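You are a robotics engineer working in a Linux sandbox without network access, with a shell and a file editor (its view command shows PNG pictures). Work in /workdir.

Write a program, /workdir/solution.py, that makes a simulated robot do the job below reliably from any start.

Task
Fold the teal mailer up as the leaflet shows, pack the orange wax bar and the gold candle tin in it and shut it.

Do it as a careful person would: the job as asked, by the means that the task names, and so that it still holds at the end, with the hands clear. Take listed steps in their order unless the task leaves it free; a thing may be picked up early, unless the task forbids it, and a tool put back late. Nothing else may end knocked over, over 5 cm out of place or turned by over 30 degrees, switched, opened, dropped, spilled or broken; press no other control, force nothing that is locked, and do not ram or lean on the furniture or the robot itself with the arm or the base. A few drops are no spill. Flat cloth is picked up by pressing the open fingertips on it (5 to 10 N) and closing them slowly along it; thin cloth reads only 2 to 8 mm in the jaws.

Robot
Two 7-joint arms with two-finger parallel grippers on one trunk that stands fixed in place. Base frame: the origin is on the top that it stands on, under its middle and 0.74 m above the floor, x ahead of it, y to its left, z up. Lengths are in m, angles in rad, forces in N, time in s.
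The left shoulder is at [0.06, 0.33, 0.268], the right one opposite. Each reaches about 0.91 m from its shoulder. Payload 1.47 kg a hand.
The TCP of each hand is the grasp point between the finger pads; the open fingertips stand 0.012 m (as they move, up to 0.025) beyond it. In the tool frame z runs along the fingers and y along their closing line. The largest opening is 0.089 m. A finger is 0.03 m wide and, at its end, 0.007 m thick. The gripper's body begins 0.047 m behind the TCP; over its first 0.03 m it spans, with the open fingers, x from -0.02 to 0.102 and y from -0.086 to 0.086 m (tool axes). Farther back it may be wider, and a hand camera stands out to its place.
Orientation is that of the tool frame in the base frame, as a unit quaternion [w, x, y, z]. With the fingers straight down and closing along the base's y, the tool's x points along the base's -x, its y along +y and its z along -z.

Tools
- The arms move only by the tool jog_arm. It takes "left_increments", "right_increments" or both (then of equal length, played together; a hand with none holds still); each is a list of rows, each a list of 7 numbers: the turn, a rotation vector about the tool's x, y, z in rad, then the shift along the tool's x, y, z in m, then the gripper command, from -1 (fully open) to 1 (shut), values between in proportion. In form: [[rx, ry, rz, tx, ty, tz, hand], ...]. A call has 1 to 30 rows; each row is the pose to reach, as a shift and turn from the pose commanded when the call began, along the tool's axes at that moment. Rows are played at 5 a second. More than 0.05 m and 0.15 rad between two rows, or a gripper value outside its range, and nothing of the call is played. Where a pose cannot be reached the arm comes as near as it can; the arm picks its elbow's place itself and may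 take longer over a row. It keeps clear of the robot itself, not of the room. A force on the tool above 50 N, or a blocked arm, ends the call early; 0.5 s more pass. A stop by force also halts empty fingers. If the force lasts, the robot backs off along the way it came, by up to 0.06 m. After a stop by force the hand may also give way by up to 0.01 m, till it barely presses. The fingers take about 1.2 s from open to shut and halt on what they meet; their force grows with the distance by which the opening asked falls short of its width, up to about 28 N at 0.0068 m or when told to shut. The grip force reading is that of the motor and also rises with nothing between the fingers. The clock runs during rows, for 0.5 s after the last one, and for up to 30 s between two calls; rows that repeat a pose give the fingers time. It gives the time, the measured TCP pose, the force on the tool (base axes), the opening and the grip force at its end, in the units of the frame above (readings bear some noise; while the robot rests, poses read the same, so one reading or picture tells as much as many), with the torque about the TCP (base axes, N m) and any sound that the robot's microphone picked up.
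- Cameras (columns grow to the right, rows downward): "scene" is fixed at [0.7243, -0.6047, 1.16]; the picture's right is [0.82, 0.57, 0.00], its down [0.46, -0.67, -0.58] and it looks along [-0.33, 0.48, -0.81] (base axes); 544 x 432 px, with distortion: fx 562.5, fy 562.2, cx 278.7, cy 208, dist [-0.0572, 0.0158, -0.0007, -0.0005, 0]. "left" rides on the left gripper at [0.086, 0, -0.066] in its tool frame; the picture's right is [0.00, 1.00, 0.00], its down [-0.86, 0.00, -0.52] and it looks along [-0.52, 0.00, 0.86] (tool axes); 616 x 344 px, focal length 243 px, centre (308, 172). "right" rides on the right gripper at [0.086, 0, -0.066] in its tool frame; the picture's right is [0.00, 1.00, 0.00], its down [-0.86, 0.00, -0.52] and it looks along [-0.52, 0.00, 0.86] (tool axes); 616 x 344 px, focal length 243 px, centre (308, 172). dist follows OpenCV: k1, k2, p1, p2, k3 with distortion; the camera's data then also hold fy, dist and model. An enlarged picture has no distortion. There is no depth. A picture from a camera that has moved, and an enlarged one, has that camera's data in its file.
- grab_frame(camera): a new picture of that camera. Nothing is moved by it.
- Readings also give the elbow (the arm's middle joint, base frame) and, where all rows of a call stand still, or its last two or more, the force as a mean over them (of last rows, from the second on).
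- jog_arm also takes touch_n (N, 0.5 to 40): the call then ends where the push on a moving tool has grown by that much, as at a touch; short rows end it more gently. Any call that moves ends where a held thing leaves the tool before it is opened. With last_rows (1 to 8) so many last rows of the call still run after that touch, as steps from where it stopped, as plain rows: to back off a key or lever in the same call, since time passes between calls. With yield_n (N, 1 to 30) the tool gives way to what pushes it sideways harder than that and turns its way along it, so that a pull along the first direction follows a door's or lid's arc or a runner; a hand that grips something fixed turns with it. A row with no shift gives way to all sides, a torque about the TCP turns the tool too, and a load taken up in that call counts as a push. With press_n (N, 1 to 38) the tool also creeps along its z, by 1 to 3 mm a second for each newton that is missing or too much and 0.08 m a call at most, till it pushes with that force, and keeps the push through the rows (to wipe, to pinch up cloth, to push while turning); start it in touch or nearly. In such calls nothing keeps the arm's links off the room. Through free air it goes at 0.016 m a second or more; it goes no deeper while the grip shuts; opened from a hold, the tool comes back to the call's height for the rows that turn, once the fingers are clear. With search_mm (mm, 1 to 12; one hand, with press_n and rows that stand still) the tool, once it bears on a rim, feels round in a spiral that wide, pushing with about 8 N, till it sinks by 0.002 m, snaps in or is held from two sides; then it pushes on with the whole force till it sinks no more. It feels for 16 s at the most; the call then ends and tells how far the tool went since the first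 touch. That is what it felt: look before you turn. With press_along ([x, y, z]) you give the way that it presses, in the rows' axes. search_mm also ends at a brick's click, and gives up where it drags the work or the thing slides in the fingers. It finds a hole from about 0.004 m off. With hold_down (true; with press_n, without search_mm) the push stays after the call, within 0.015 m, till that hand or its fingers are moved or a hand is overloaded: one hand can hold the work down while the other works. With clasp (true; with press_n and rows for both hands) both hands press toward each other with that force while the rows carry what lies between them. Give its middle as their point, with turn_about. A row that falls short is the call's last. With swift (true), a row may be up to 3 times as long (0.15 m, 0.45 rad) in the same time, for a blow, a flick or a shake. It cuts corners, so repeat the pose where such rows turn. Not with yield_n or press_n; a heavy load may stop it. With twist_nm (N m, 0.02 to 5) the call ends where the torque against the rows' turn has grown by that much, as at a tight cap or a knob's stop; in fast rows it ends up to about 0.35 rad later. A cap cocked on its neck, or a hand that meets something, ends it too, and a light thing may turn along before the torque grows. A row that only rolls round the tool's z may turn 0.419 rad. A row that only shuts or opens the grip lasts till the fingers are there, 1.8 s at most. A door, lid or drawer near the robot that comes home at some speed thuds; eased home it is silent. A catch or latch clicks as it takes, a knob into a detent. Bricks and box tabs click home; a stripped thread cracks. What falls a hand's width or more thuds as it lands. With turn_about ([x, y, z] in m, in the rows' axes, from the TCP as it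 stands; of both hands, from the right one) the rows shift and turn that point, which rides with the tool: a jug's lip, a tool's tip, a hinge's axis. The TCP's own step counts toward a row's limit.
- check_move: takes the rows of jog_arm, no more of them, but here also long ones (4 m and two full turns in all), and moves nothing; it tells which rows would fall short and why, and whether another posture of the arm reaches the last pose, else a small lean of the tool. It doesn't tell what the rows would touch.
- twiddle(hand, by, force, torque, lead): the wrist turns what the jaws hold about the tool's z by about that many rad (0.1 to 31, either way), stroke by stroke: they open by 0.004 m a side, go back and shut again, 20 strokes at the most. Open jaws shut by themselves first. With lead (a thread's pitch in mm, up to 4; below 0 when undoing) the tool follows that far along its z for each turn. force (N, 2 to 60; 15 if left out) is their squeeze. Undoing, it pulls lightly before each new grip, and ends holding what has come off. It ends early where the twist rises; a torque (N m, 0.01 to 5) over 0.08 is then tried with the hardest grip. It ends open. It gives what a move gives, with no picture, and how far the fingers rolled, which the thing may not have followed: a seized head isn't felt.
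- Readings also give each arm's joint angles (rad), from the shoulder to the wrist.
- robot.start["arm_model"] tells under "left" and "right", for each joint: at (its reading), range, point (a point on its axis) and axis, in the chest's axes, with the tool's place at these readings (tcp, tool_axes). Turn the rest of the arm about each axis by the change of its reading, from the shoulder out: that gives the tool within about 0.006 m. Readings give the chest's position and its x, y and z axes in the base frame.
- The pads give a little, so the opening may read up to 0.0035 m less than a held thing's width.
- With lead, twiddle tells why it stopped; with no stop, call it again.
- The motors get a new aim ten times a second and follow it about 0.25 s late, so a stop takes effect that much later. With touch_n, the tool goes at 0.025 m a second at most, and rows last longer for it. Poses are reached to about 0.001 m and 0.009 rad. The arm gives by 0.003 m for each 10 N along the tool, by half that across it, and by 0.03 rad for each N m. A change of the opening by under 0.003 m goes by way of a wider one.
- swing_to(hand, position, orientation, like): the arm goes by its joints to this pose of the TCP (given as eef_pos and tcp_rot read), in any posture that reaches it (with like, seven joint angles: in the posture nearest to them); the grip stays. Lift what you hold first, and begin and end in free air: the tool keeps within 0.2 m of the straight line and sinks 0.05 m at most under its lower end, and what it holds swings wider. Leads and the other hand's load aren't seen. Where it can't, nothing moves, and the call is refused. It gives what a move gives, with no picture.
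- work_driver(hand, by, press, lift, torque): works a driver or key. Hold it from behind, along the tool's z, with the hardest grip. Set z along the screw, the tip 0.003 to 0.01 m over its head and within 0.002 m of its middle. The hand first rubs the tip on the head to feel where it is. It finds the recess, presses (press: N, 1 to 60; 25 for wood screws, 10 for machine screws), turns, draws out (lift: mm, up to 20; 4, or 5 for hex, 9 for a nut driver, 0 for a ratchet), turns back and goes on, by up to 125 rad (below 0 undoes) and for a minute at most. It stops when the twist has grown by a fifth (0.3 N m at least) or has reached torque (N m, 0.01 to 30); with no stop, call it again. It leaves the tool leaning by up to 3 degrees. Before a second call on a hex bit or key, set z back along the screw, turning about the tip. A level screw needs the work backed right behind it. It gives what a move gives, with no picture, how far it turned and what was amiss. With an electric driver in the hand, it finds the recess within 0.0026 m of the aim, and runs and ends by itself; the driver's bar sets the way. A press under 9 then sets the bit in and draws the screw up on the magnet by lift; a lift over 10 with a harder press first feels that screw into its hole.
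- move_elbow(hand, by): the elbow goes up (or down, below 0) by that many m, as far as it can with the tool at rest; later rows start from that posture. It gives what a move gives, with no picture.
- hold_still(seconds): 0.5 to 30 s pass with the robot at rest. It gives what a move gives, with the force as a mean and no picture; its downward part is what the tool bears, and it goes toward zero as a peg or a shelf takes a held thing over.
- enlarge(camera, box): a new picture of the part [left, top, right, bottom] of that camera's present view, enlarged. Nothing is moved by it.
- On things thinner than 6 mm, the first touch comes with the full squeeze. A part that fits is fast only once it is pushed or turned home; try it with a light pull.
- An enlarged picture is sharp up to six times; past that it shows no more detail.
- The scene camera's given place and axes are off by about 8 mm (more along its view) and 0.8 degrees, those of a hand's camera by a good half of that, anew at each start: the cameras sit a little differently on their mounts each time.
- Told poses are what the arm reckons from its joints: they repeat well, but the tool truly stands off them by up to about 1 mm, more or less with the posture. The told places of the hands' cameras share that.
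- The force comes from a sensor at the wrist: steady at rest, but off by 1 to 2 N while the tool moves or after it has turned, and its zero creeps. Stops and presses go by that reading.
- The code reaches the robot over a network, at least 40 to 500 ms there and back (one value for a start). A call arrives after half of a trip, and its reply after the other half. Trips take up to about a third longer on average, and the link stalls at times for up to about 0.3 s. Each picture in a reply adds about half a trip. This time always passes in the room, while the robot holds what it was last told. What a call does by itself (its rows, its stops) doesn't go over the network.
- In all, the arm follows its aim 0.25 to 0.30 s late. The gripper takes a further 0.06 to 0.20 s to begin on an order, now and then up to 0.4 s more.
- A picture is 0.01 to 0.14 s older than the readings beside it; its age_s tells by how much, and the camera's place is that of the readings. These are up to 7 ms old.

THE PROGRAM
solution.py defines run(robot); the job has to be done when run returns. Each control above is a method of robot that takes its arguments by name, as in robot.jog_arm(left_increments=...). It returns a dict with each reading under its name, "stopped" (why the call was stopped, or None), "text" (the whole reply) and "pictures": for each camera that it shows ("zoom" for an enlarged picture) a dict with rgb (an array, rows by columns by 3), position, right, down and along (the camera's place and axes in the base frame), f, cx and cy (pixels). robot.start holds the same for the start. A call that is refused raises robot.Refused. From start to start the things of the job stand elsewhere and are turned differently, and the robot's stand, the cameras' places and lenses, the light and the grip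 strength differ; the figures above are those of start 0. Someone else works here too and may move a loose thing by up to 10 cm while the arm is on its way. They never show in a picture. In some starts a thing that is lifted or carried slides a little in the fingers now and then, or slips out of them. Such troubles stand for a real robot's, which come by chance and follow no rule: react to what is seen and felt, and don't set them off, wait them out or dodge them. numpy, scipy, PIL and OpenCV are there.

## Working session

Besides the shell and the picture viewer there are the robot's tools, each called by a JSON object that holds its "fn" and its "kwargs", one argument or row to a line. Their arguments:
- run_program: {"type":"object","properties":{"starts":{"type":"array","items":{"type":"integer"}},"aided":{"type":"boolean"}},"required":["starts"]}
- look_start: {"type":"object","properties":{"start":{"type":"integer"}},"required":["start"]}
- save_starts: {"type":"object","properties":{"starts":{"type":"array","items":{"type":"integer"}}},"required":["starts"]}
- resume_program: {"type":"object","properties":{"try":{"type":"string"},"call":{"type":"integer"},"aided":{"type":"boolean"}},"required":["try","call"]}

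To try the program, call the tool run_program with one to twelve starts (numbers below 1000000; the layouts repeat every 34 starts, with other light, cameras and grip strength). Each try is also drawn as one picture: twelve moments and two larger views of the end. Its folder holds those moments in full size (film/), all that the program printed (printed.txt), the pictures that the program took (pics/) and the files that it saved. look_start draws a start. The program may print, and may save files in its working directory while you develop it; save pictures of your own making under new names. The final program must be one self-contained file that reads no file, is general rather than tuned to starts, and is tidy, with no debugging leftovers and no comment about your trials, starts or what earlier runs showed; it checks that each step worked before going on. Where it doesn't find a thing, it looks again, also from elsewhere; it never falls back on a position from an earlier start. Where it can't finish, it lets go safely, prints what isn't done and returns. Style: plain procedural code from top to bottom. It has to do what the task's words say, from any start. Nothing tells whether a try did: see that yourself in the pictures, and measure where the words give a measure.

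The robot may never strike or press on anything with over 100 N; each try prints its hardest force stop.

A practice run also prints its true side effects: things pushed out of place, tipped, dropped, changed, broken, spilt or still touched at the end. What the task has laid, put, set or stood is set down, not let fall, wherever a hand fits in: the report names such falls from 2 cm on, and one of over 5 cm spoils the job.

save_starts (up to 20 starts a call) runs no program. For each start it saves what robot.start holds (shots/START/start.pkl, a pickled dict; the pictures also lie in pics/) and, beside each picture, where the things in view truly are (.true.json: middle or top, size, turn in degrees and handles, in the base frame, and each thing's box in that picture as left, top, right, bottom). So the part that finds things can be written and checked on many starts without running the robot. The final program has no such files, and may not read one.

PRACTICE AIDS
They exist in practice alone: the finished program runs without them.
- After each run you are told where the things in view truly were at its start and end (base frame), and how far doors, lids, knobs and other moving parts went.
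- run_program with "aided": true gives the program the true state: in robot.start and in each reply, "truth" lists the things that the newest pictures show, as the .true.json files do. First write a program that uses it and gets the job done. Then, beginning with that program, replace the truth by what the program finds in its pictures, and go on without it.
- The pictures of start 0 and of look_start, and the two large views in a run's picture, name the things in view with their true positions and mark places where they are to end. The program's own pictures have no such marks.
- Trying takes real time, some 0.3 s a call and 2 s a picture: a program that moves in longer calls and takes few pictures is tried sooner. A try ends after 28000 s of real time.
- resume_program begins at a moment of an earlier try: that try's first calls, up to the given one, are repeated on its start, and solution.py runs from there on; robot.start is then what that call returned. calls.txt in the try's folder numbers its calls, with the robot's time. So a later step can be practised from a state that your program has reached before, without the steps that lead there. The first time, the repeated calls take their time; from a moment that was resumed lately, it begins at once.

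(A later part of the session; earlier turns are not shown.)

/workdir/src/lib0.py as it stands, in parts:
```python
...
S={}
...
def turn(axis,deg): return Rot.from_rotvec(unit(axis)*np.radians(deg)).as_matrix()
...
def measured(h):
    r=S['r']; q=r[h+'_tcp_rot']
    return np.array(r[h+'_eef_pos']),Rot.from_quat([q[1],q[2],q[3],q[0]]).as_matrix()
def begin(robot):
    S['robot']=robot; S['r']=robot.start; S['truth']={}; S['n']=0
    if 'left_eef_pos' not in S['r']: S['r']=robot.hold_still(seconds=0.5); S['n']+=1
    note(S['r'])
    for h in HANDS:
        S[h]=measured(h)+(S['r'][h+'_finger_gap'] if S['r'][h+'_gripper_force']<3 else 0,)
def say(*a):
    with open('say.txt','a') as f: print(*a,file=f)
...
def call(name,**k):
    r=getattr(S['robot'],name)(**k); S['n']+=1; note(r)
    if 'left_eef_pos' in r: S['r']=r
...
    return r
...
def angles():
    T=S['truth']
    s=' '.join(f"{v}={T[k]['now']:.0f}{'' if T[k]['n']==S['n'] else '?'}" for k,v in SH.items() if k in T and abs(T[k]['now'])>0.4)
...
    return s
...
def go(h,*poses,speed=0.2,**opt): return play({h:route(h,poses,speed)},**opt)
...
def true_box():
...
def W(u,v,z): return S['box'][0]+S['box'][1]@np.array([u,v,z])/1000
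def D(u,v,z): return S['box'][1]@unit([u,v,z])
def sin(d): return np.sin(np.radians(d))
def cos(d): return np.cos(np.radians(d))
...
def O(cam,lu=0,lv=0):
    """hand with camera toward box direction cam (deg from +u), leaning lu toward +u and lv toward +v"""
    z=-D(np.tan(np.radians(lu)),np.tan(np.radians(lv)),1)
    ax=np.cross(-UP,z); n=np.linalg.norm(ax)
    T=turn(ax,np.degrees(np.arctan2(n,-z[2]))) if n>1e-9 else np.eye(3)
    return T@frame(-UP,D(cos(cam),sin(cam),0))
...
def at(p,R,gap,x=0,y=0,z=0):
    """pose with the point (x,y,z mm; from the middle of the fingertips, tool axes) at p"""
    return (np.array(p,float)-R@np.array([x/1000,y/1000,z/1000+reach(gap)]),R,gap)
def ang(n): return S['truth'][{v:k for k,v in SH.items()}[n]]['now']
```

```bash
cd /workdir; tools/s
```

```text
/workdir/runs/018_start5
01:00:47
1 42.6  l e(-0.6 0.3 2.3) r e(0.8 0.7 2.2) Fl(2.0 2.8 6.0) Fr(1.2 0.9 7.7) | lt=1 rt=1 M307,-44,2 87  
2 44.1  l e(-0.1 -0.1 -0.2) r e(0.1 0.8 -0.9) Fl(-0.4 0.9 -1.0) Fr(3.6 -0.8 -1.0) | lt=1 rt=1 M331,-45,2 87  
3 47.4  l e(-0.3 -0.1 0.3) Fl(0.3 0.7 -0.7) Fr(3.6 -1.2 -1.1) | lt=1 rt=1 M331,-45,2 87  
4 48.9  l e(-4.1 -0.5 6.7) Fl(-2.9 5.4 13.2) Fr(3.4 -1.3 -1.1) | lt=1 rt=1 M333,-43,2 87  
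5 52.9  r e(0.8 1.0 -1.1) Fl(-3.5 5.1 14.1) Fr(1.1 -0.6 -1.0) | lt=1 rt=1 M333,-43,2 87  
6 54.6  r e(-0.5 -1.7 -1.5) Fl(-1.5 5.1 14.7) Fr(1.9 -5.9 -4.3) | F=14 rfe=3 rbe=4 lt=1 ro=4 rt=1 rw=3 M330,-41,9 86 t4  
7 55.9  r e(-0.1 -0.7 -0.5) Fl(-1.6 5.2 14.8) Fr(0.1 -3.2 -1.0) | F=4 rfe=1 rbe=1 lt=1 ro=1 rt=1 rw=1 M330,-41,2 86 t1  
8 58.0  r e(1.2 -0.2 -2.3) Fl(-1.8 5.1 15.1) Fr(2.4 -4.6 -4.0) | F=29 rfe=2 rbe=4 lt=1 ro=4 rt=1 rw=3 M329,-41,9 85 t4  
9 59.7  r e(0.7 0.7 -0.4) Fl(-1.9 5.2 14.9) Fr(1.6 -1.0 -0.6) | F=11 rfe=1 rbe=1 lt=1 rt=1 rw=1 M329,-41,2 85  
10 62.5  r e(0.5 0.4 -1.3) Fl(-1.9 5.0 14.6) Fr(3.4 -3.1 -4.3) | F=46 rfe=1 rbe=2 lt=1 ro=2 rt=1 rw=2 M327,-41,6 84 t3  
11 64.4  r e(0.1 0.6 -0.8) Fl(-2.1 4.6 14.4) Fr(1.2 -1.0 -0.7) | F=20 rfe=1 rbe=1 lt=1 rt=1 rw=1 M327,-41,2 84  
12 67.7  r e(0.7 -0.3 -1.3) Fl(-2.4 4.5 14.5) Fr(3.1 -3.8 -3.7) | F=58 rfe=1 rbe=2 lt=1 ro=2 rt=1 rw=1 M326,-40,4 84 t1  
13 70.0  r e(0.6 0.7 -0.4) Fl(-2.4 4.3 14.6) Fr(1.2 -1.1 -0.7) | F=27 rfe=1 rbe=1 lt=1 rt=1 rw=1 M326,-40,2 84  
14 74.5  r e(0.3 -1.6 0.1) Fl(-2.1 4.2 14.2) Fr(3.0 -4.6 -1.5) | F=82 rfe=1 rbe=1 lt=1 rt=1 rw=1 M326,-40,2 84  
15 77.2  r e(0.5 0.5 -1.3) Fl(-1.9 4.1 14.1) Fr(1.1 -1.1 -0.6) | F=40 rfe=1 rbe=1 lt=1 rt=1 rw=1 M326,-40,2 84  
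16 81.9  r e(0.5 -2.7 1.5) Fl(-1.1 4.2 14.5) Fr(1.6 -6.3 0.8) | F=92 rfe=-9 rbe=1 lt=1 rt=1 rw=1 M323,-39,2 82  
17 84.6  r e(-0.1 0.5 -1.2) Fl(-1.6 3.7 14.3) Fr(1.4 -0.5 -0.5) | F=46 rfe=-1 rbe=1 lt=1 rt=1 rw=1 M323,-39,2 82  
18 89.3  r e(-0.6 -4.1 1.9) Fl(0.1 4.6 14.4) Fr(0.1 -7.8 3.0) | F=94 rfe=-15 rbe=1 lt=1 rt=1 rw=1 M311,-33,2 76  
19 92.0  r e(-0.0 0.6 -0.8) Fl(0.1 4.0 14.9) Fr(1.3 -0.7 -0.6) | F=50 rfe=-1 rbe=1 lt=1 rt=1 rw=1 M311,-33,2 76  
20 96.8  r e(-1.0 -5.1 2.4) Fl(1.8 4.6 14.9) Fr(-0.2 -7.9 4.3) | F=98 rfe=-25 rbe=1 lt=1 rt=1 rw=1 M302,-27,2 72  
F=99 rfe=-25 rbe=1 lt=1 rt=1 rw=1 M300,-26,2 71
```

```bash
cd /workdir; cat > src/e9.py <<'E'
def run(robot):
    begin(robot); true_box()
    go('left',at(W(130,-25,22),O(0,12),0.0,15)); S['left']=measured('left')+(0,)
    go('left',*[at(W(55,65,12),O(0,12),0.06,15)]*4)
    go('left',at(W(55,65,-6),O(0,12),0.06,15),speed=0.03); true_box()
    U,V=D(1,0,0),D(0,1,0)
    def Rr(lean): return turn(U,lean)@O(-180)
    def E(a,r,u=0): return W(u-30,-56.5-r*cos(a)-1.5*sin(a),1.5+r*sin(a)-1.5*cos(a))
    def push(a):
        if a<45: return at(E(a,62.5),Rr(45),0,0,7,-14)
        return at(E(a,48.5),Rr(45),0,0,7 if a<135 else -7) if a<130 or a>145 else at(E(a,48.5),Rr(45),0,0,7-14*(a-125)/25)
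    a0=35
    for top,w in ((105,0),(105,10),(120,0),(135,0),(150,0),(150,0),(165,0),(175,5)):
        go('right',*[push(a) for a in range(a0,top+1,5)],speed=0.1)
        if w: call('hold_still',seconds=w); say(angles())
        f=ang('F')
        a0=45
        go('right',*[push(a) for a in range(top,a0-1,-10)],push(a0),speed=0.1)
        if f<top-20: break
    call('hold_still',seconds=20); say(angles())
E
cat src/lib0.py src/e9.py > solution.py
```

```text
(no output)
```

{"fn": "resume_program", "kwargs": {
  "try": "018_start5",
  "call": 32,
  "aided": true
}}

```text
start 5: the program ran to its end; ended at 181 s after 22 calls; force stops 0; side effects: post box is still touched; post box back is still touched; picture: runs/019_start5/film.png
truly, at the start (base frame, m): teal mailer middle [0.247, -0.039, 0.002], turned 86.0 degrees; orange wax bar middle [0.118, 0.197, 0.009], turned -126.0 degrees; teal mailer inside top [0.243, -0.039, 0.003], turned 86.0 degrees; gold candle tin middle [0.239, 0.288, 0.01], turned 115.0 degrees; teal mailer front wall middle [0.335, -0.045, 0.002], turned to 0.0 degrees (shut 90.0, open 0.0); teal mailer left front ear middle [0.326, -0.165, 0.002], turned to -0.0 degrees (shut 90.0, open 0.0); teal mailer right front ear middle [0.342, 0.075, 0.002], turned to -0.0 degrees (shut 90.0, open 0.0); teal mailer left outer wall middle [0.239, -0.169, 0.002], turned to 0.0 degrees (shut 90.0, open 0.0); teal mailer left wall top middle [0.236, -0.204, 0.002], turned to 0.0 degrees (shut 90.0, open 0.0); teal mailer right outer wall middle [0.256, 0.09, 0.002], turned to -0.0 degrees (shut 90.0, open 0.0); teal mailer left inner wall middle [0.234, -0.238, 0.002], turned to 0.0 degrees (shut 90.0, open 0.0); teal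 mailer right wall top middle [0.258, 0.125, 0.002], turned to 0.0 degrees (shut 90.0, open 0.0); teal mailer back wall middle [0.159, -0.034, 0.002], turned to -0.0 degrees (shut 90.0, open 0.0); teal mailer right inner wall middle [0.26, 0.159, 0.002], turned to 0.0 degrees (shut 90.0, open 0.0); teal mailer left back ear middle [0.153, -0.153, 0.002], turned to 0.0 degrees (shut 90.0, open 0.0); teal mailer right back ear middle [0.169, 0.086, 0.002], turned to 0.0 degrees (shut 90.0, open 0.0)
truly, at the end (base frame, m): teal mailer middle [0.325, -0.042, 0.002], turned 83.0 degrees; orange wax bar middle [0.118, 0.197, 0.009], turned -126.0 degrees; teal mailer inside top [0.321, -0.042, 0.003], turned 83.0 degrees; gold candle tin middle [0.239, 0.288, 0.01], turned 115.0 degrees; teal mailer back wall middle [0.238, -0.032, 0.002], turned to -0.0 degrees (shut 90.0, open 0.0); teal mailer front wall middle [0.378, -0.049, 0.033], turned to 95.5 degrees (shut 90.0, open 0.0); teal mailer right back ear middle [0.254, 0.087, 0.002], turned to 1.2 degrees (shut 90.0, open 0.0); teal mailer left front ear middle [0.381, -0.163, 0.033], turned to -43.4 degrees (shut 90.0, open 0.0); teal mailer right outer wall middle [0.341, 0.087, 0.002], turned to 0.0 degrees (shut 90.0, open 0.0); teal mailer lid middle [0.152, -0.021, 0.002], turned to 0.0 degrees (shut 90.0, open 0.0); teal mailer right lid wing middle [0.165, 0.088, 0.002], turned to 1.2 degrees (shut 90.0, open 0.0); teal mailer right wall top middle [0.345, 0.121, 0.002], turned to 0.5 degrees (shut 90.0, open 0.0); teal mailer right front ear middle [0.409, 0.061, 0.033], turned to -43.4 degrees (shut 90.0, open 0.0); teal mailer left outer wall middle [0.309, -0.171, 0.002], turned to -0.0 degrees (shut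 90.0, open 0.0); teal mailer left back ear middle [0.224, -0.151, 0.002], turned to 0.1 degrees (shut 90.0, open 0.0); teal mailer right inner wall middle [0.35, 0.155, 0.002], turned to -0.0 degrees (shut 90.0, open 0.0)
truly, parts that move: teal mailer front wall turns from 90 (shut) to 0 (open) degrees: 0 at the start, 0 to 160.9 on the way, 95.5 at the end; teal mailer left front ear turns from 90 (shut) to 0 (open) degrees: -0 at the start, -77.6 to 0.1 on the way, -43.4 at the end; teal mailer right front ear turns from 90 (shut) to 0 (open) degrees: -0 at the start, -77.6 to 3.1 on the way, -43.4 at the end; teal mailer left outer wall turns from 90 (shut) to 0 (open) degrees: 0 at the start, 0 to 0 on the way, -0 at the end; teal mailer left wall top turns from 90 (shut) to 0 (open) degrees: 0 at the start, 0 to 0.8 on the way, 0.7 at the end; teal mailer right outer wall turns from 90 (shut) to 0 (open) degrees: -0 at the start, -0 to 4.3 on the way, 0 at the end; teal mailer left inner wall turns from 90 (shut) to 0 (open) degrees: 0 at the start, 0 to 0 on the way, 0 at the end; teal mailer right wall top turns from 90 (shut) to 0 (open) degrees: 0 at the start, 0 to 0.6 on the way, 0.5 at the end
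```

```bash
cd /workdir; tools/s
```

```text
/workdir/runs/019_start5
01:05:11
1 78.3  l e(3.1 2.4 -7.0) Fl(-0.2 0.4 -0.6) Fr(1.3 -1.1 -0.5) | F=40 rfe=1 rbe=1 lt=1 rt=1 rw=1 M326,-40,2 84  
2 80.2  l e(0.5 -0.5 0.3) Fl(-0.1 1.0 -0.8) Fr(1.2 -0.9 -0.6) | F=40 rfe=1 rbe=1 lt=1? rt=1 rw=1 M326,-40,2 84  
3 82.2  l e(-0.1 -2.0 8.1) g62.0 Fl(5.1 4.2 20.4) Fr(1.2 -0.7 -0.7) | F=40 rfe=1 rbe=1 lt=1? rt=1 rw=1 M327,-40,2 84  
4 86.5  r e(-0.5 -1.5 1.3) Fl(5.6 4.2 20.6) Fr(0.7 -5.1 -1.7) | F=100 B=2 rfe=1 rbe=1 lt=1 rt=1 rw=1 M327,-40,3 84 t1  
5 88.9  r e(-0.5 0.0 -0.0) Fl(4.9 4.5 20.6) Fr(1.1 -0.7 -0.6) | F=51 rfe=1 rbe=1 lt=1? rt=1 rw=1 M327,-40,2 84  
6 92.2  r e(-0.2 -1.3 1.2) Fl(4.9 4.0 20.5) Fr(2.0 -4.5 -0.8) | F=101 rfe=1 rbe=1 lt=1 rt=1 rw=1 M327,-41,2 84  
F=102 rfe=1 rbe=1 lt=1 rt=1 rw=1 M327,-41,2 84
8 105.2  r e(-0.4 0.1 0.3) Fl(4.6 4.3 20.1) Fr(1.0 -0.8 -0.3) | F=59 rfe=1 rbe=1 lt=1? rt=1 rw=1 M327,-41,2 84  
9 109.1  r e(-0.2 -1.7 1.6) Fl(4.1 4.4 20.0) Fr(1.4 -3.5 0.9) | F=116 rfe=1 rbe=1 lt=1 rt=1 rw=1 M327,-41,2 84  
10 111.6  r e(-0.1 0.2 0.5) Fl(3.8 4.5 19.8) Fr(1.0 -0.3 -0.7) | F=63 rfe=1 rbe=1 lt=1? rt=1 rw=1 M327,-41,2 84  
11 116.1  r e(-0.0 -1.6 1.1) Fl(3.8 4.5 19.6) Fr(0.5 -4.2 -0.3) | F=133 rbe=1 lt=1 rt=1 rw=1 M327,-41,2 84  
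12 119.0  r e(-0.1 -0.5 0.5) Fl(3.9 4.4 19.7) Fr(1.1 -0.4 -0.3) | F=70 rbe=1 lt=1? rt=1 rw=1 M327,-41,2 84  
13 124.1  r e(-0.8 -7.7 3.3) Fl(3.6 4.8 19.6) Fr(0.1 -11.0 2.5) | F=140 lfe=-9 rfe=-9 rbe=1 lt=1 rt=1 rw=1 M326,-42,2 83  
14 127.2  r e(0.8 7.5 -3.6) Fl(3.8 5.0 19.6) Fr(1.3 -0.7 -0.8) | F=77 lfe=-2 rfe=-2 rbe=1 lt=1? rt=1 rw=1 M325,-42,2 83  
15 132.4  r e(0.0 -6.5 2.6) Fl(3.4 5.2 19.9) Fr(1.2 -10.9 2.9) | F=141 lfe=-11 rfe=-11 rbe=1 lt=1 rt=1 rw=1 M325,-42,2 83  
16 135.5  r e(0.5 -0.2 -0.0) Fl(3.6 4.9 19.8) Fr(1.1 -0.8 -0.8) | F=79 lfe=-2 rfe=-2 rbe=1 lt=1? rt=1 rw=1 M325,-42,2 83  
17 141.2  r e(0.0 -8.9 8.7) Fl(3.4 5.1 19.5) Fr(-2.3 -11.2 16.6) | F=148 lfe=-28 rfe=-28 rbe=1 lt=1 rt=1 rw=1 M325,-42,2 83  
18 144.7  r e(0.6 8.9 -10.1) Fl(3.3 4.9 19.7) Fr(0.8 -0.6 -0.6) | F=84 lfe=-24 rfe=-24 rbe=1 lt=1? rt=1 rw=1 M325,-42,2 83  
19 150.9  r e(-0.1 -3.4 8.1) Fl(3.0 5.1 19.5) Fr(-4.2 -3.6 18.7) | F=161 lfe=-76 rfe=-76 rbe=1 lt=1 rt=1 rw=1 M325,-42,2 83  
F=161 lfe=-78 rfe=-78 rbe=1 lt=1 rt=1 rw=1 M325,-42,2 83
21 160.3  r e(-0.0 3.7 -7.2) Fl(2.9 4.8 19.9) Fr(1.1 -1.1 -0.3) | F=96 lfe=-44 rfe=-44 rbe=1 lt=1? rt=0 rw=1 M325,-42,2 83  
F=96 lfe=-43 rfe=-43 rbe=1 lt=1? rt=0 rw=1 M325,-42,2 83
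```

```bash
cd /workdir && ls && cat src/lib0.py && cat src/e9.py && cat tools/s tools/m.py
```

```text
pics
runs
shots
solution.py
src
start0
tools
view
import numpy as np, cv2, json, pickle
from scipy.spatial.transform import Rotation as Rot
np.set_printoptions(precision=4,suppress=True,linewidth=200)
HANDS=('left','right')
S={}
UP=np.array([0,0,1.])
def unit(v):
    v=np.array(v,float); return v/np.linalg.norm(v)
def turn(axis,deg): return Rot.from_rotvec(unit(axis)*np.radians(deg)).as_matrix()
def frame(z,x):
    z=unit(z); x=unit(np.array(x,float)-z*np.dot(x,z)); return np.column_stack([x,np.cross(z,x),z])
def measured(h):
    r=S['r']; q=r[h+'_tcp_rot']
    return np.array(r[h+'_eef_pos']),Rot.from_quat([q[1],q[2],q[3],q[0]]).as_matrix()
def begin(robot):
    S['robot']=robot; S['r']=robot.start; S['truth']={}; S['n']=0
    if 'left_eef_pos' not in S['r']: S['r']=robot.hold_still(seconds=0.5); S['n']+=1
    note(S['r'])
    for h in HANDS:
        S[h]=measured(h)+(S['r'][h+'_finger_gap'] if S['r'][h+'_gripper_force']<3 else 0,)
def say(*a):
    with open('say.txt','a') as f: print(*a,file=f)
def fmt(v): return '('+' '.join(f'{x:.1f}' for x in v)+')'
def note(r):
    for t in r.get('truth') or []: t['n']=S['n']; S['truth'][t['name'].replace('teal mailer ','')]=t
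def call(name,**k):
    r=getattr(S['robot'],name)(**k); S['n']+=1; note(r)
    if 'left_eef_pos' in r: S['r']=r
    with open('log.jsonl','a') as f: f.write(json.dumps({'n':S['n'],'name':name,'args':k,'r':{a:b for a,b in r.items() if a!='pictures'}})+'\n')
    return r
SH={'front wall':'F','back wall':'B','left front ear':'lfe','right front ear':'rfe','left back ear':'lbe','right back ear':'rbe','left outer wall':'lo','left wall top':'lt','left inner wall':'li','right outer wall':'ro','right wall top':'rt','right inner wall':'ri','lid':'lid','left lid wing':'lw','right lid wing':'rw','tuck flap':'tk'}
def angles():
    T=S['truth']
    s=' '.join(f"{v}={T[k]['now']:.0f}{'' if T[k]['n']==S['n'] else '?'}" for k,v in SH.items() if k in T and abs(T[k]['now'])>0.4)
    if 'teal mailer' in T: m=T['teal mailer']; s+=" M%.0f,%.0f,%.0f"%tuple(np.array(m['centre'])*1000)+f" {m['yaw']:.0f}"+(f" t{m['tilt']}" if m['tilt'] else '')
    return s
def grip(gap): return float(np.clip(1-2*gap/0.089,-1,1))
def play(paths,**opt):
    n=max(len(p) for p in paths.values())
    paths={h:list(p)+[p[-1]]*(n-len(p)) for h,p in paths.items()}
    for i in range(0,n,30):
        args={}
        for h,path in paths.items():
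            p0,R0,_=S[h]
            args[h+'_increments']=[[*map(float,Rot.from_matrix(R0.T@R).as_rotvec()),*map(float,R0.T@(p-p0)),grip(g)] for p,R,g in path[i:i+30]]
        r=call('jog_arm',**args,**opt)
        msg=''
        for h,path in paths.items():
            S[h]=path[i:i+30][-1]
            p,R=measured(h)
            e=(p-S[h][0])*1000; er=Rot.from_matrix(R@S[h][1].T).as_rotvec()*1000
            msg+=f" {h[0]} e{fmt(S['box'][1].T@e)}"+(f" r{fmt(er)}" if np.linalg.norm(er)>20 else '')+(f" g{r[h+'_finger_gap']*1000:.1f}" if abs(r[h+'_finger_gap']-S[h][2])>0.0007 else '')
            if r['stopped'] or 'press_n' in opt or 'yield_n' in opt or np.linalg.norm(e)>8: S[h]=(p,R,S[h][2])
        for h in HANDS: msg+=f" F{h[0]}{fmt(S['box'][1].T@r[h+'_force'])}"
        extra=[l for l in r['text'].split('\n') if not l.startswith(('left','right','chest','time_s','hardest','stop'))]
        say(S['n'],r['time_s'],msg,'|',angles(),(r['stopped'] or '').split('; the commanded')[0],extra or '')
        if r['stopped'] and 'held thing' in r['stopped']:
            k=max(0,i+int(r['stopped'].split('row ')[1].split()[0])-1) if 'in row' in r['stopped'] else min(n,i+30)-1
            m=max(len(line(S[h],p[k])) for h,p in paths.items())
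            return play({h:line(S[h],p[k],n=m)+p[k+1:] for h,p in paths.items()},**opt)
        if r['stopped']: break
    return r
def line(a,b,speed=0.2,spin=0.65,n=None):
    rv=Rot.from_matrix(a[1].T@b[1]).as_rotvec()
    n=n or int(max(np.linalg.norm(b[0]-a[0])/speed,np.linalg.norm(rv)/spin)*5)+1
    return [(a[0]+(b[0]-a[0])*k/n,a[1]@Rot.from_rotvec(rv*k/n).as_matrix(),b[2]) for k in range(1,n+1)]
def route(h,poses,speed=0.2):
    path=[]; a=S[h]
    for b in poses:
        b=(np.array(b[0],float),b[1],b[2]); path+=line(a,b,speed); a=b
    return path
def go(h,*poses,speed=0.2,**opt): return play({h:route(h,poses,speed)},**opt)
def both(l,r,speed=0.2,**opt): return play({'left':route('left',l,speed),'right':route('right',r,speed)},**opt)
def reach(gap):
    y=gap/2+0.026-0.035
    return np.sqrt(0.055**2-y*y)-0.042+0.012
def tip(p,R,gap=0.0): return (np.array(p,float)-R[:,2]*reach(gap),R,gap)
def project(cam,P):
    d=np.atleast_2d(P)-cam['position']; z=d@cam['along']; x=d@cam['right']/z; y=d@cam['down']/z
    if cam.get('dist') is not None:
        k1,k2,p1,p2,k3=cam['dist']; r2=x*x+y*y; s=1+k1*r2+k2*r2**2+k3*r2**3
        x,y=x*s+2*p1*x*y+p2*(r2+2*x*x),y*s+p1*(r2+2*y*y)+2*p2*x*y
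    return np.stack([cam['cx']+cam['f']*x,cam['cy']+cam.get('fy',cam['f'])*y],-1)
def snap(c): return call('grab_frame',camera=c)['pictures'][c]
def zoom(P,half):
    cam=S.get('scene') or snap('scene'); S['scene']=cam
    u,v=project(cam,P)[0]; w=half*cam['f']/np.linalg.norm(np.array(P)-cam['position'])
    return call('enlarge',camera='scene',box=[int(max(0,u-w)),int(max(0,v-w*.8)),int(min(544,u+w)),int(min(432,v+w*.8))])['pictures']['zoom']
def true_box():
    T=S['truth']; m=T['teal mailer']; c=np.array(m['centre']); a=np.radians(m['yaw'])
    L={'front wall':(0,-56.5),'back wall':(0,56.5),'left outer wall':(-98.3,0),'right outer wall':(98.3,0)}
    A=[(0,0)]; B=[c[:2]]
    for k,v in L.items():
        if k in T and T[k]['n']==m['n']: A.append(v); B.append(T[k]['pivot'][:2])
    A=np.array(A)/1000; B=np.array(B)
    if len(A)>=4:
        a0=A-A.mean(0); b0=B-B.mean(0); a=(a+np.arctan2((a0[:,0]*b0[:,1]-a0[:,1]*b0[:,0]).sum(),(a0*b0).sum()))/2
    R=turn(UP,np.degrees(a)); c[:2]=B.mean(0)-R[:2,:2]@A.mean(0); c[2]=0
    S['box']=(c,R)
def W(u,v,z): return S['box'][0]+S['box'][1]@np.array([u,v,z])/1000
def D(u,v,z): return S['box'][1]@unit([u,v,z])
def sin(d): return np.sin(np.radians(d))
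def cos(d): return np.cos(np.radians(d))
def chain(h,q):
    m=S['model'][h]; R=np.eye(3); t=np.array([0,0,0.268]); P=[]; A=[]
    for at,p,a,x in zip(m['at'],m['point'],m['axis'],q):
        p=np.array(p); a=unit(a); P.append(R@p+t); A.append(R@a)
        Q=cv2.Rodrigues(a*(x-at))[0]; t=t+R@(p-Q@p); R=R@Q
    return np.array(P),np.array(A),R@m['tcp']+t,R@np.array(m['tool_axes']).T
def ik(h,p,R,q3=0.0,q0=None):
    s=1 if h=='left' else -1
    w=p-R[:,2]*0.25; az=np.arctan2(w[1]-s*0.33,w[0]-0.06)
    q=np.array([-s*az,0.2,q3,2.2,0,0.8,0]) if q0 is None else np.array(q0,float)
    if q0 is None:
        R0=chain(h,q)[3]; q[6]=-s*np.arctan2(R[:,0]@R0[:,1],R[:,0]@R0[:,0])
    q[2]=q3
    for i in range(80):
        P,A,t,Q=chain(h,q); e=np.r_[p-t,0.3*Rot.from_matrix(R@Q.T).as_rotvec()]
        if np.abs(e).max()<1e-4: break
        J=np.vstack([np.cross(A,t-P).T,0.3*A.T]); J[:,2]=0
        d=J.T@np.linalg.solve(J@J.T+1e-4*np.eye(6),e); q+=d*min(1,0.4/np.abs(d).max())
    q[6]=(q[6]+np.pi)%(2*np.pi)-np.pi
    return q,np.abs(e).max()
def swing(h,pose,q3=0):
    q,e=ik(h,pose[0],pose[1],q3); x,y,z,w=Rot.from_matrix(pose[1]).as_quat()
    r=call('swing_to',hand=h,position=list(map(float,pose[0])),orientation=[w,x,y,z],like=q.tolist())
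    S[h]=(np.array(pose[0]),pose[1],S[h][2])
    say(S['n'],r['time_s'],'swing',h,np.round(q,2),r[h+'_joint angles'],np.round((measured(h)[0]-pose[0])*1000,1),r['stopped'])
def O(cam,lu=0,lv=0):
    """hand with camera toward box direction cam (deg from +u), leaning lu toward +u and lv toward +v"""
    z=-D(np.tan(np.radians(lu)),np.tan(np.radians(lv)),1)
    ax=np.cross(-UP,z); n=np.linalg.norm(ax)
    T=turn(ax,np.degrees(np.arctan2(n,-z[2]))) if n>1e-9 else np.eye(3)
    return T@frame(-UP,D(cos(cam),sin(cam),0))
S['model']={'left': {'at': [0.69202, -0.24749, -0.2447, 2.09666, -0.06231, 1.28578, -2.66878], 'range': [[-3.05433, 3.05433], [-2.02458, 2.05949], [-3.05433, 3.05433], [-0.05236, 3.15905], [-3.05433, 3.05433], [-1.65806, 3.10669], [-3.05433, 3.05433]], 'point': [[0.06, 0.33, 0.0], [0.06, 0.33, 0.0], [0.0048, 0.3758, 0.2841], [0.0509, 0.3541, 0.2966], [0.3652, 0.199, 0.2745], [0.3652, 0.199, 0.2745], [0.4329, 0.1645, 0.1775]], 'axis': [[0.0, 0.0, -1.0], [0.6382, 0.7699, 0.0], [0.1885, -0.1563, -0.9696], [0.4383, 0.8969, -0.0593], [-0.8547, 0.4363, 0.2812], [0.4548, 0.8906, 0.0004], [-0.0001, -0.0004, 1.0]], 'slides': [False, False, False, False, False, False, False], 'tcp': [0.4329, 0.1645, 0.0277], 'tool_axes': [[-1.0, -0.0007, -0.0001], [-0.0007, 1.0, 0.0004], [0.0001, 0.0004, -1.0]]}, 'right': {'at': [1.43379, -0.44611, -0.85329, 2.0848, -0.33807, 1.37218, -2.44014], 'range': [[-3.05433, 3.05433], [-2.02458, 2.05949], [-3.05433, 3.05433], [-0.05236, 3.15905], [-3.05433, 3.05433], [-1.65806, 3.10669], [-3.05433, 3.05433]], 'point': [[0.06, -0.33, 0.0], [0.06, -0.33, 0.0], [0.0427, -0.4552, 0.2644], [0.0862, -0.4298, 0.2792], [0.3704, -0.2237, 0.2837], [0.3704, -0.2237, 0.2837], [0.4286, -0.1746, 0.1867]], 'axis': [[0.0, 0.0, 1.0], [-0.9906, 0.1366, 0.0], [-0.0589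, -0.4275, 0.9021], [-0.5585, 0.7631, 0.3251], [0.7495, 0.6322, -0.1964], [-0.6448, 0.7644, -0.0002], [0.0008, 0.0005, -1.0]], 'slides': [False, False, False, False, False, False, False], 'tcp': [0.4287, -0.1745, 0.0369], 'tool_axes': [[-1.0, 0.0007, -0.0008], [0.0007, 1.0, 0.0005], [0.0008, 0.0005, -1.0]]}}

def at(p,R,gap,x=0,y=0,z=0):
    """pose with the point (x,y,z mm; from the middle of the fingertips, tool axes) at p"""
    return (np.array(p,float)-R@np.array([x/1000,y/1000,z/1000+reach(gap)]),R,gap)
def ang(n): return S['truth'][{v:k for k,v in SH.items()}[n]]['now']
def run(robot):
    begin(robot); true_box()
    go('left',at(W(130,-25,22),O(0,12),0.0,15)); S['left']=measured('left')+(0,)
    go('left',*[at(W(55,65,12),O(0,12),0.06,15)]*4)
    go('left',at(W(55,65,-6),O(0,12),0.06,15),speed=0.03); true_box()
    U,V=D(1,0,0),D(0,1,0)
    def Rr(lean): return turn(U,lean)@O(-180)
    def E(a,r,u=0): return W(u-30,-56.5-r*cos(a)-1.5*sin(a),1.5+r*sin(a)-1.5*cos(a))
    def push(a):
        if a<45: return at(E(a,62.5),Rr(45),0,0,7,-14)
        return at(E(a,48.5),Rr(45),0,0,7 if a<135 else -7) if a<130 or a>145 else at(E(a,48.5),Rr(45),0,0,7-14*(a-125)/25)
    a0=35
    for top,w in ((105,0),(105,10),(120,0),(135,0),(150,0),(150,0),(165,0),(175,5)):
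        go('right',*[push(a) for a in range(a0,top+1,5)],speed=0.1)
        if w: call('hold_still',seconds=w); say(angles())
        f=ang('F')
        a0=45
        go('right',*[push(a) for a in range(top,a0-1,-10)],push(a0),speed=0.1)
        if f<top-20: break
    call('hold_still',seconds=20); say(angles())
#!/bin/bash
d=$(ls -dt /workdir/runs/* | head -1); echo $d; date +%T; cat $(find $d -name say.txt) | cut -c1-${1:-330}
import sys,glob,cv2,numpy as np,os
# m.py run cols scale pattern...
run=sorted(glob.glob(f'/workdir/runs/{sys.argv[1]}*'))[-1] if sys.argv[1]!='l' else sorted(glob.glob('/workdir/runs/*'),key=os.path.getmtime)[-1]
cols=int(sys.argv[2]); sc=float(sys.argv[3]); F=[]
for p in sys.argv[4:]: F+=sorted(glob.glob(f'{run}/{p}*.png' if '/' in p else f'{run}/pics/{p}*.png'))
I=[]
for f in F:
    im=cv2.imread(f); im=cv2.resize(im,None,fx=sc,fy=sc,interpolation=cv2.INTER_AREA if sc<1 else cv2.INTER_CUBIC); cv2.putText(im,os.path.basename(f)[:-4],(3,14),0,0.5,(0,255,255),1); I.append(im)
h=max(i.shape[0] for i in I); w=max(i.shape[1] for i in I); rows=(len(I)+cols-1)//cols
O=np.zeros((rows*h,cols*w,3),np.uint8)
for k,i in enumerate(I): O[k//cols*h:k//cols*h+i.shape[0],k%cols*w:k%cols*w+i.shape[1]]=i
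cv2.imwrite('/workdir/view/a.png',O); print(run,len(I),O.shape)
```

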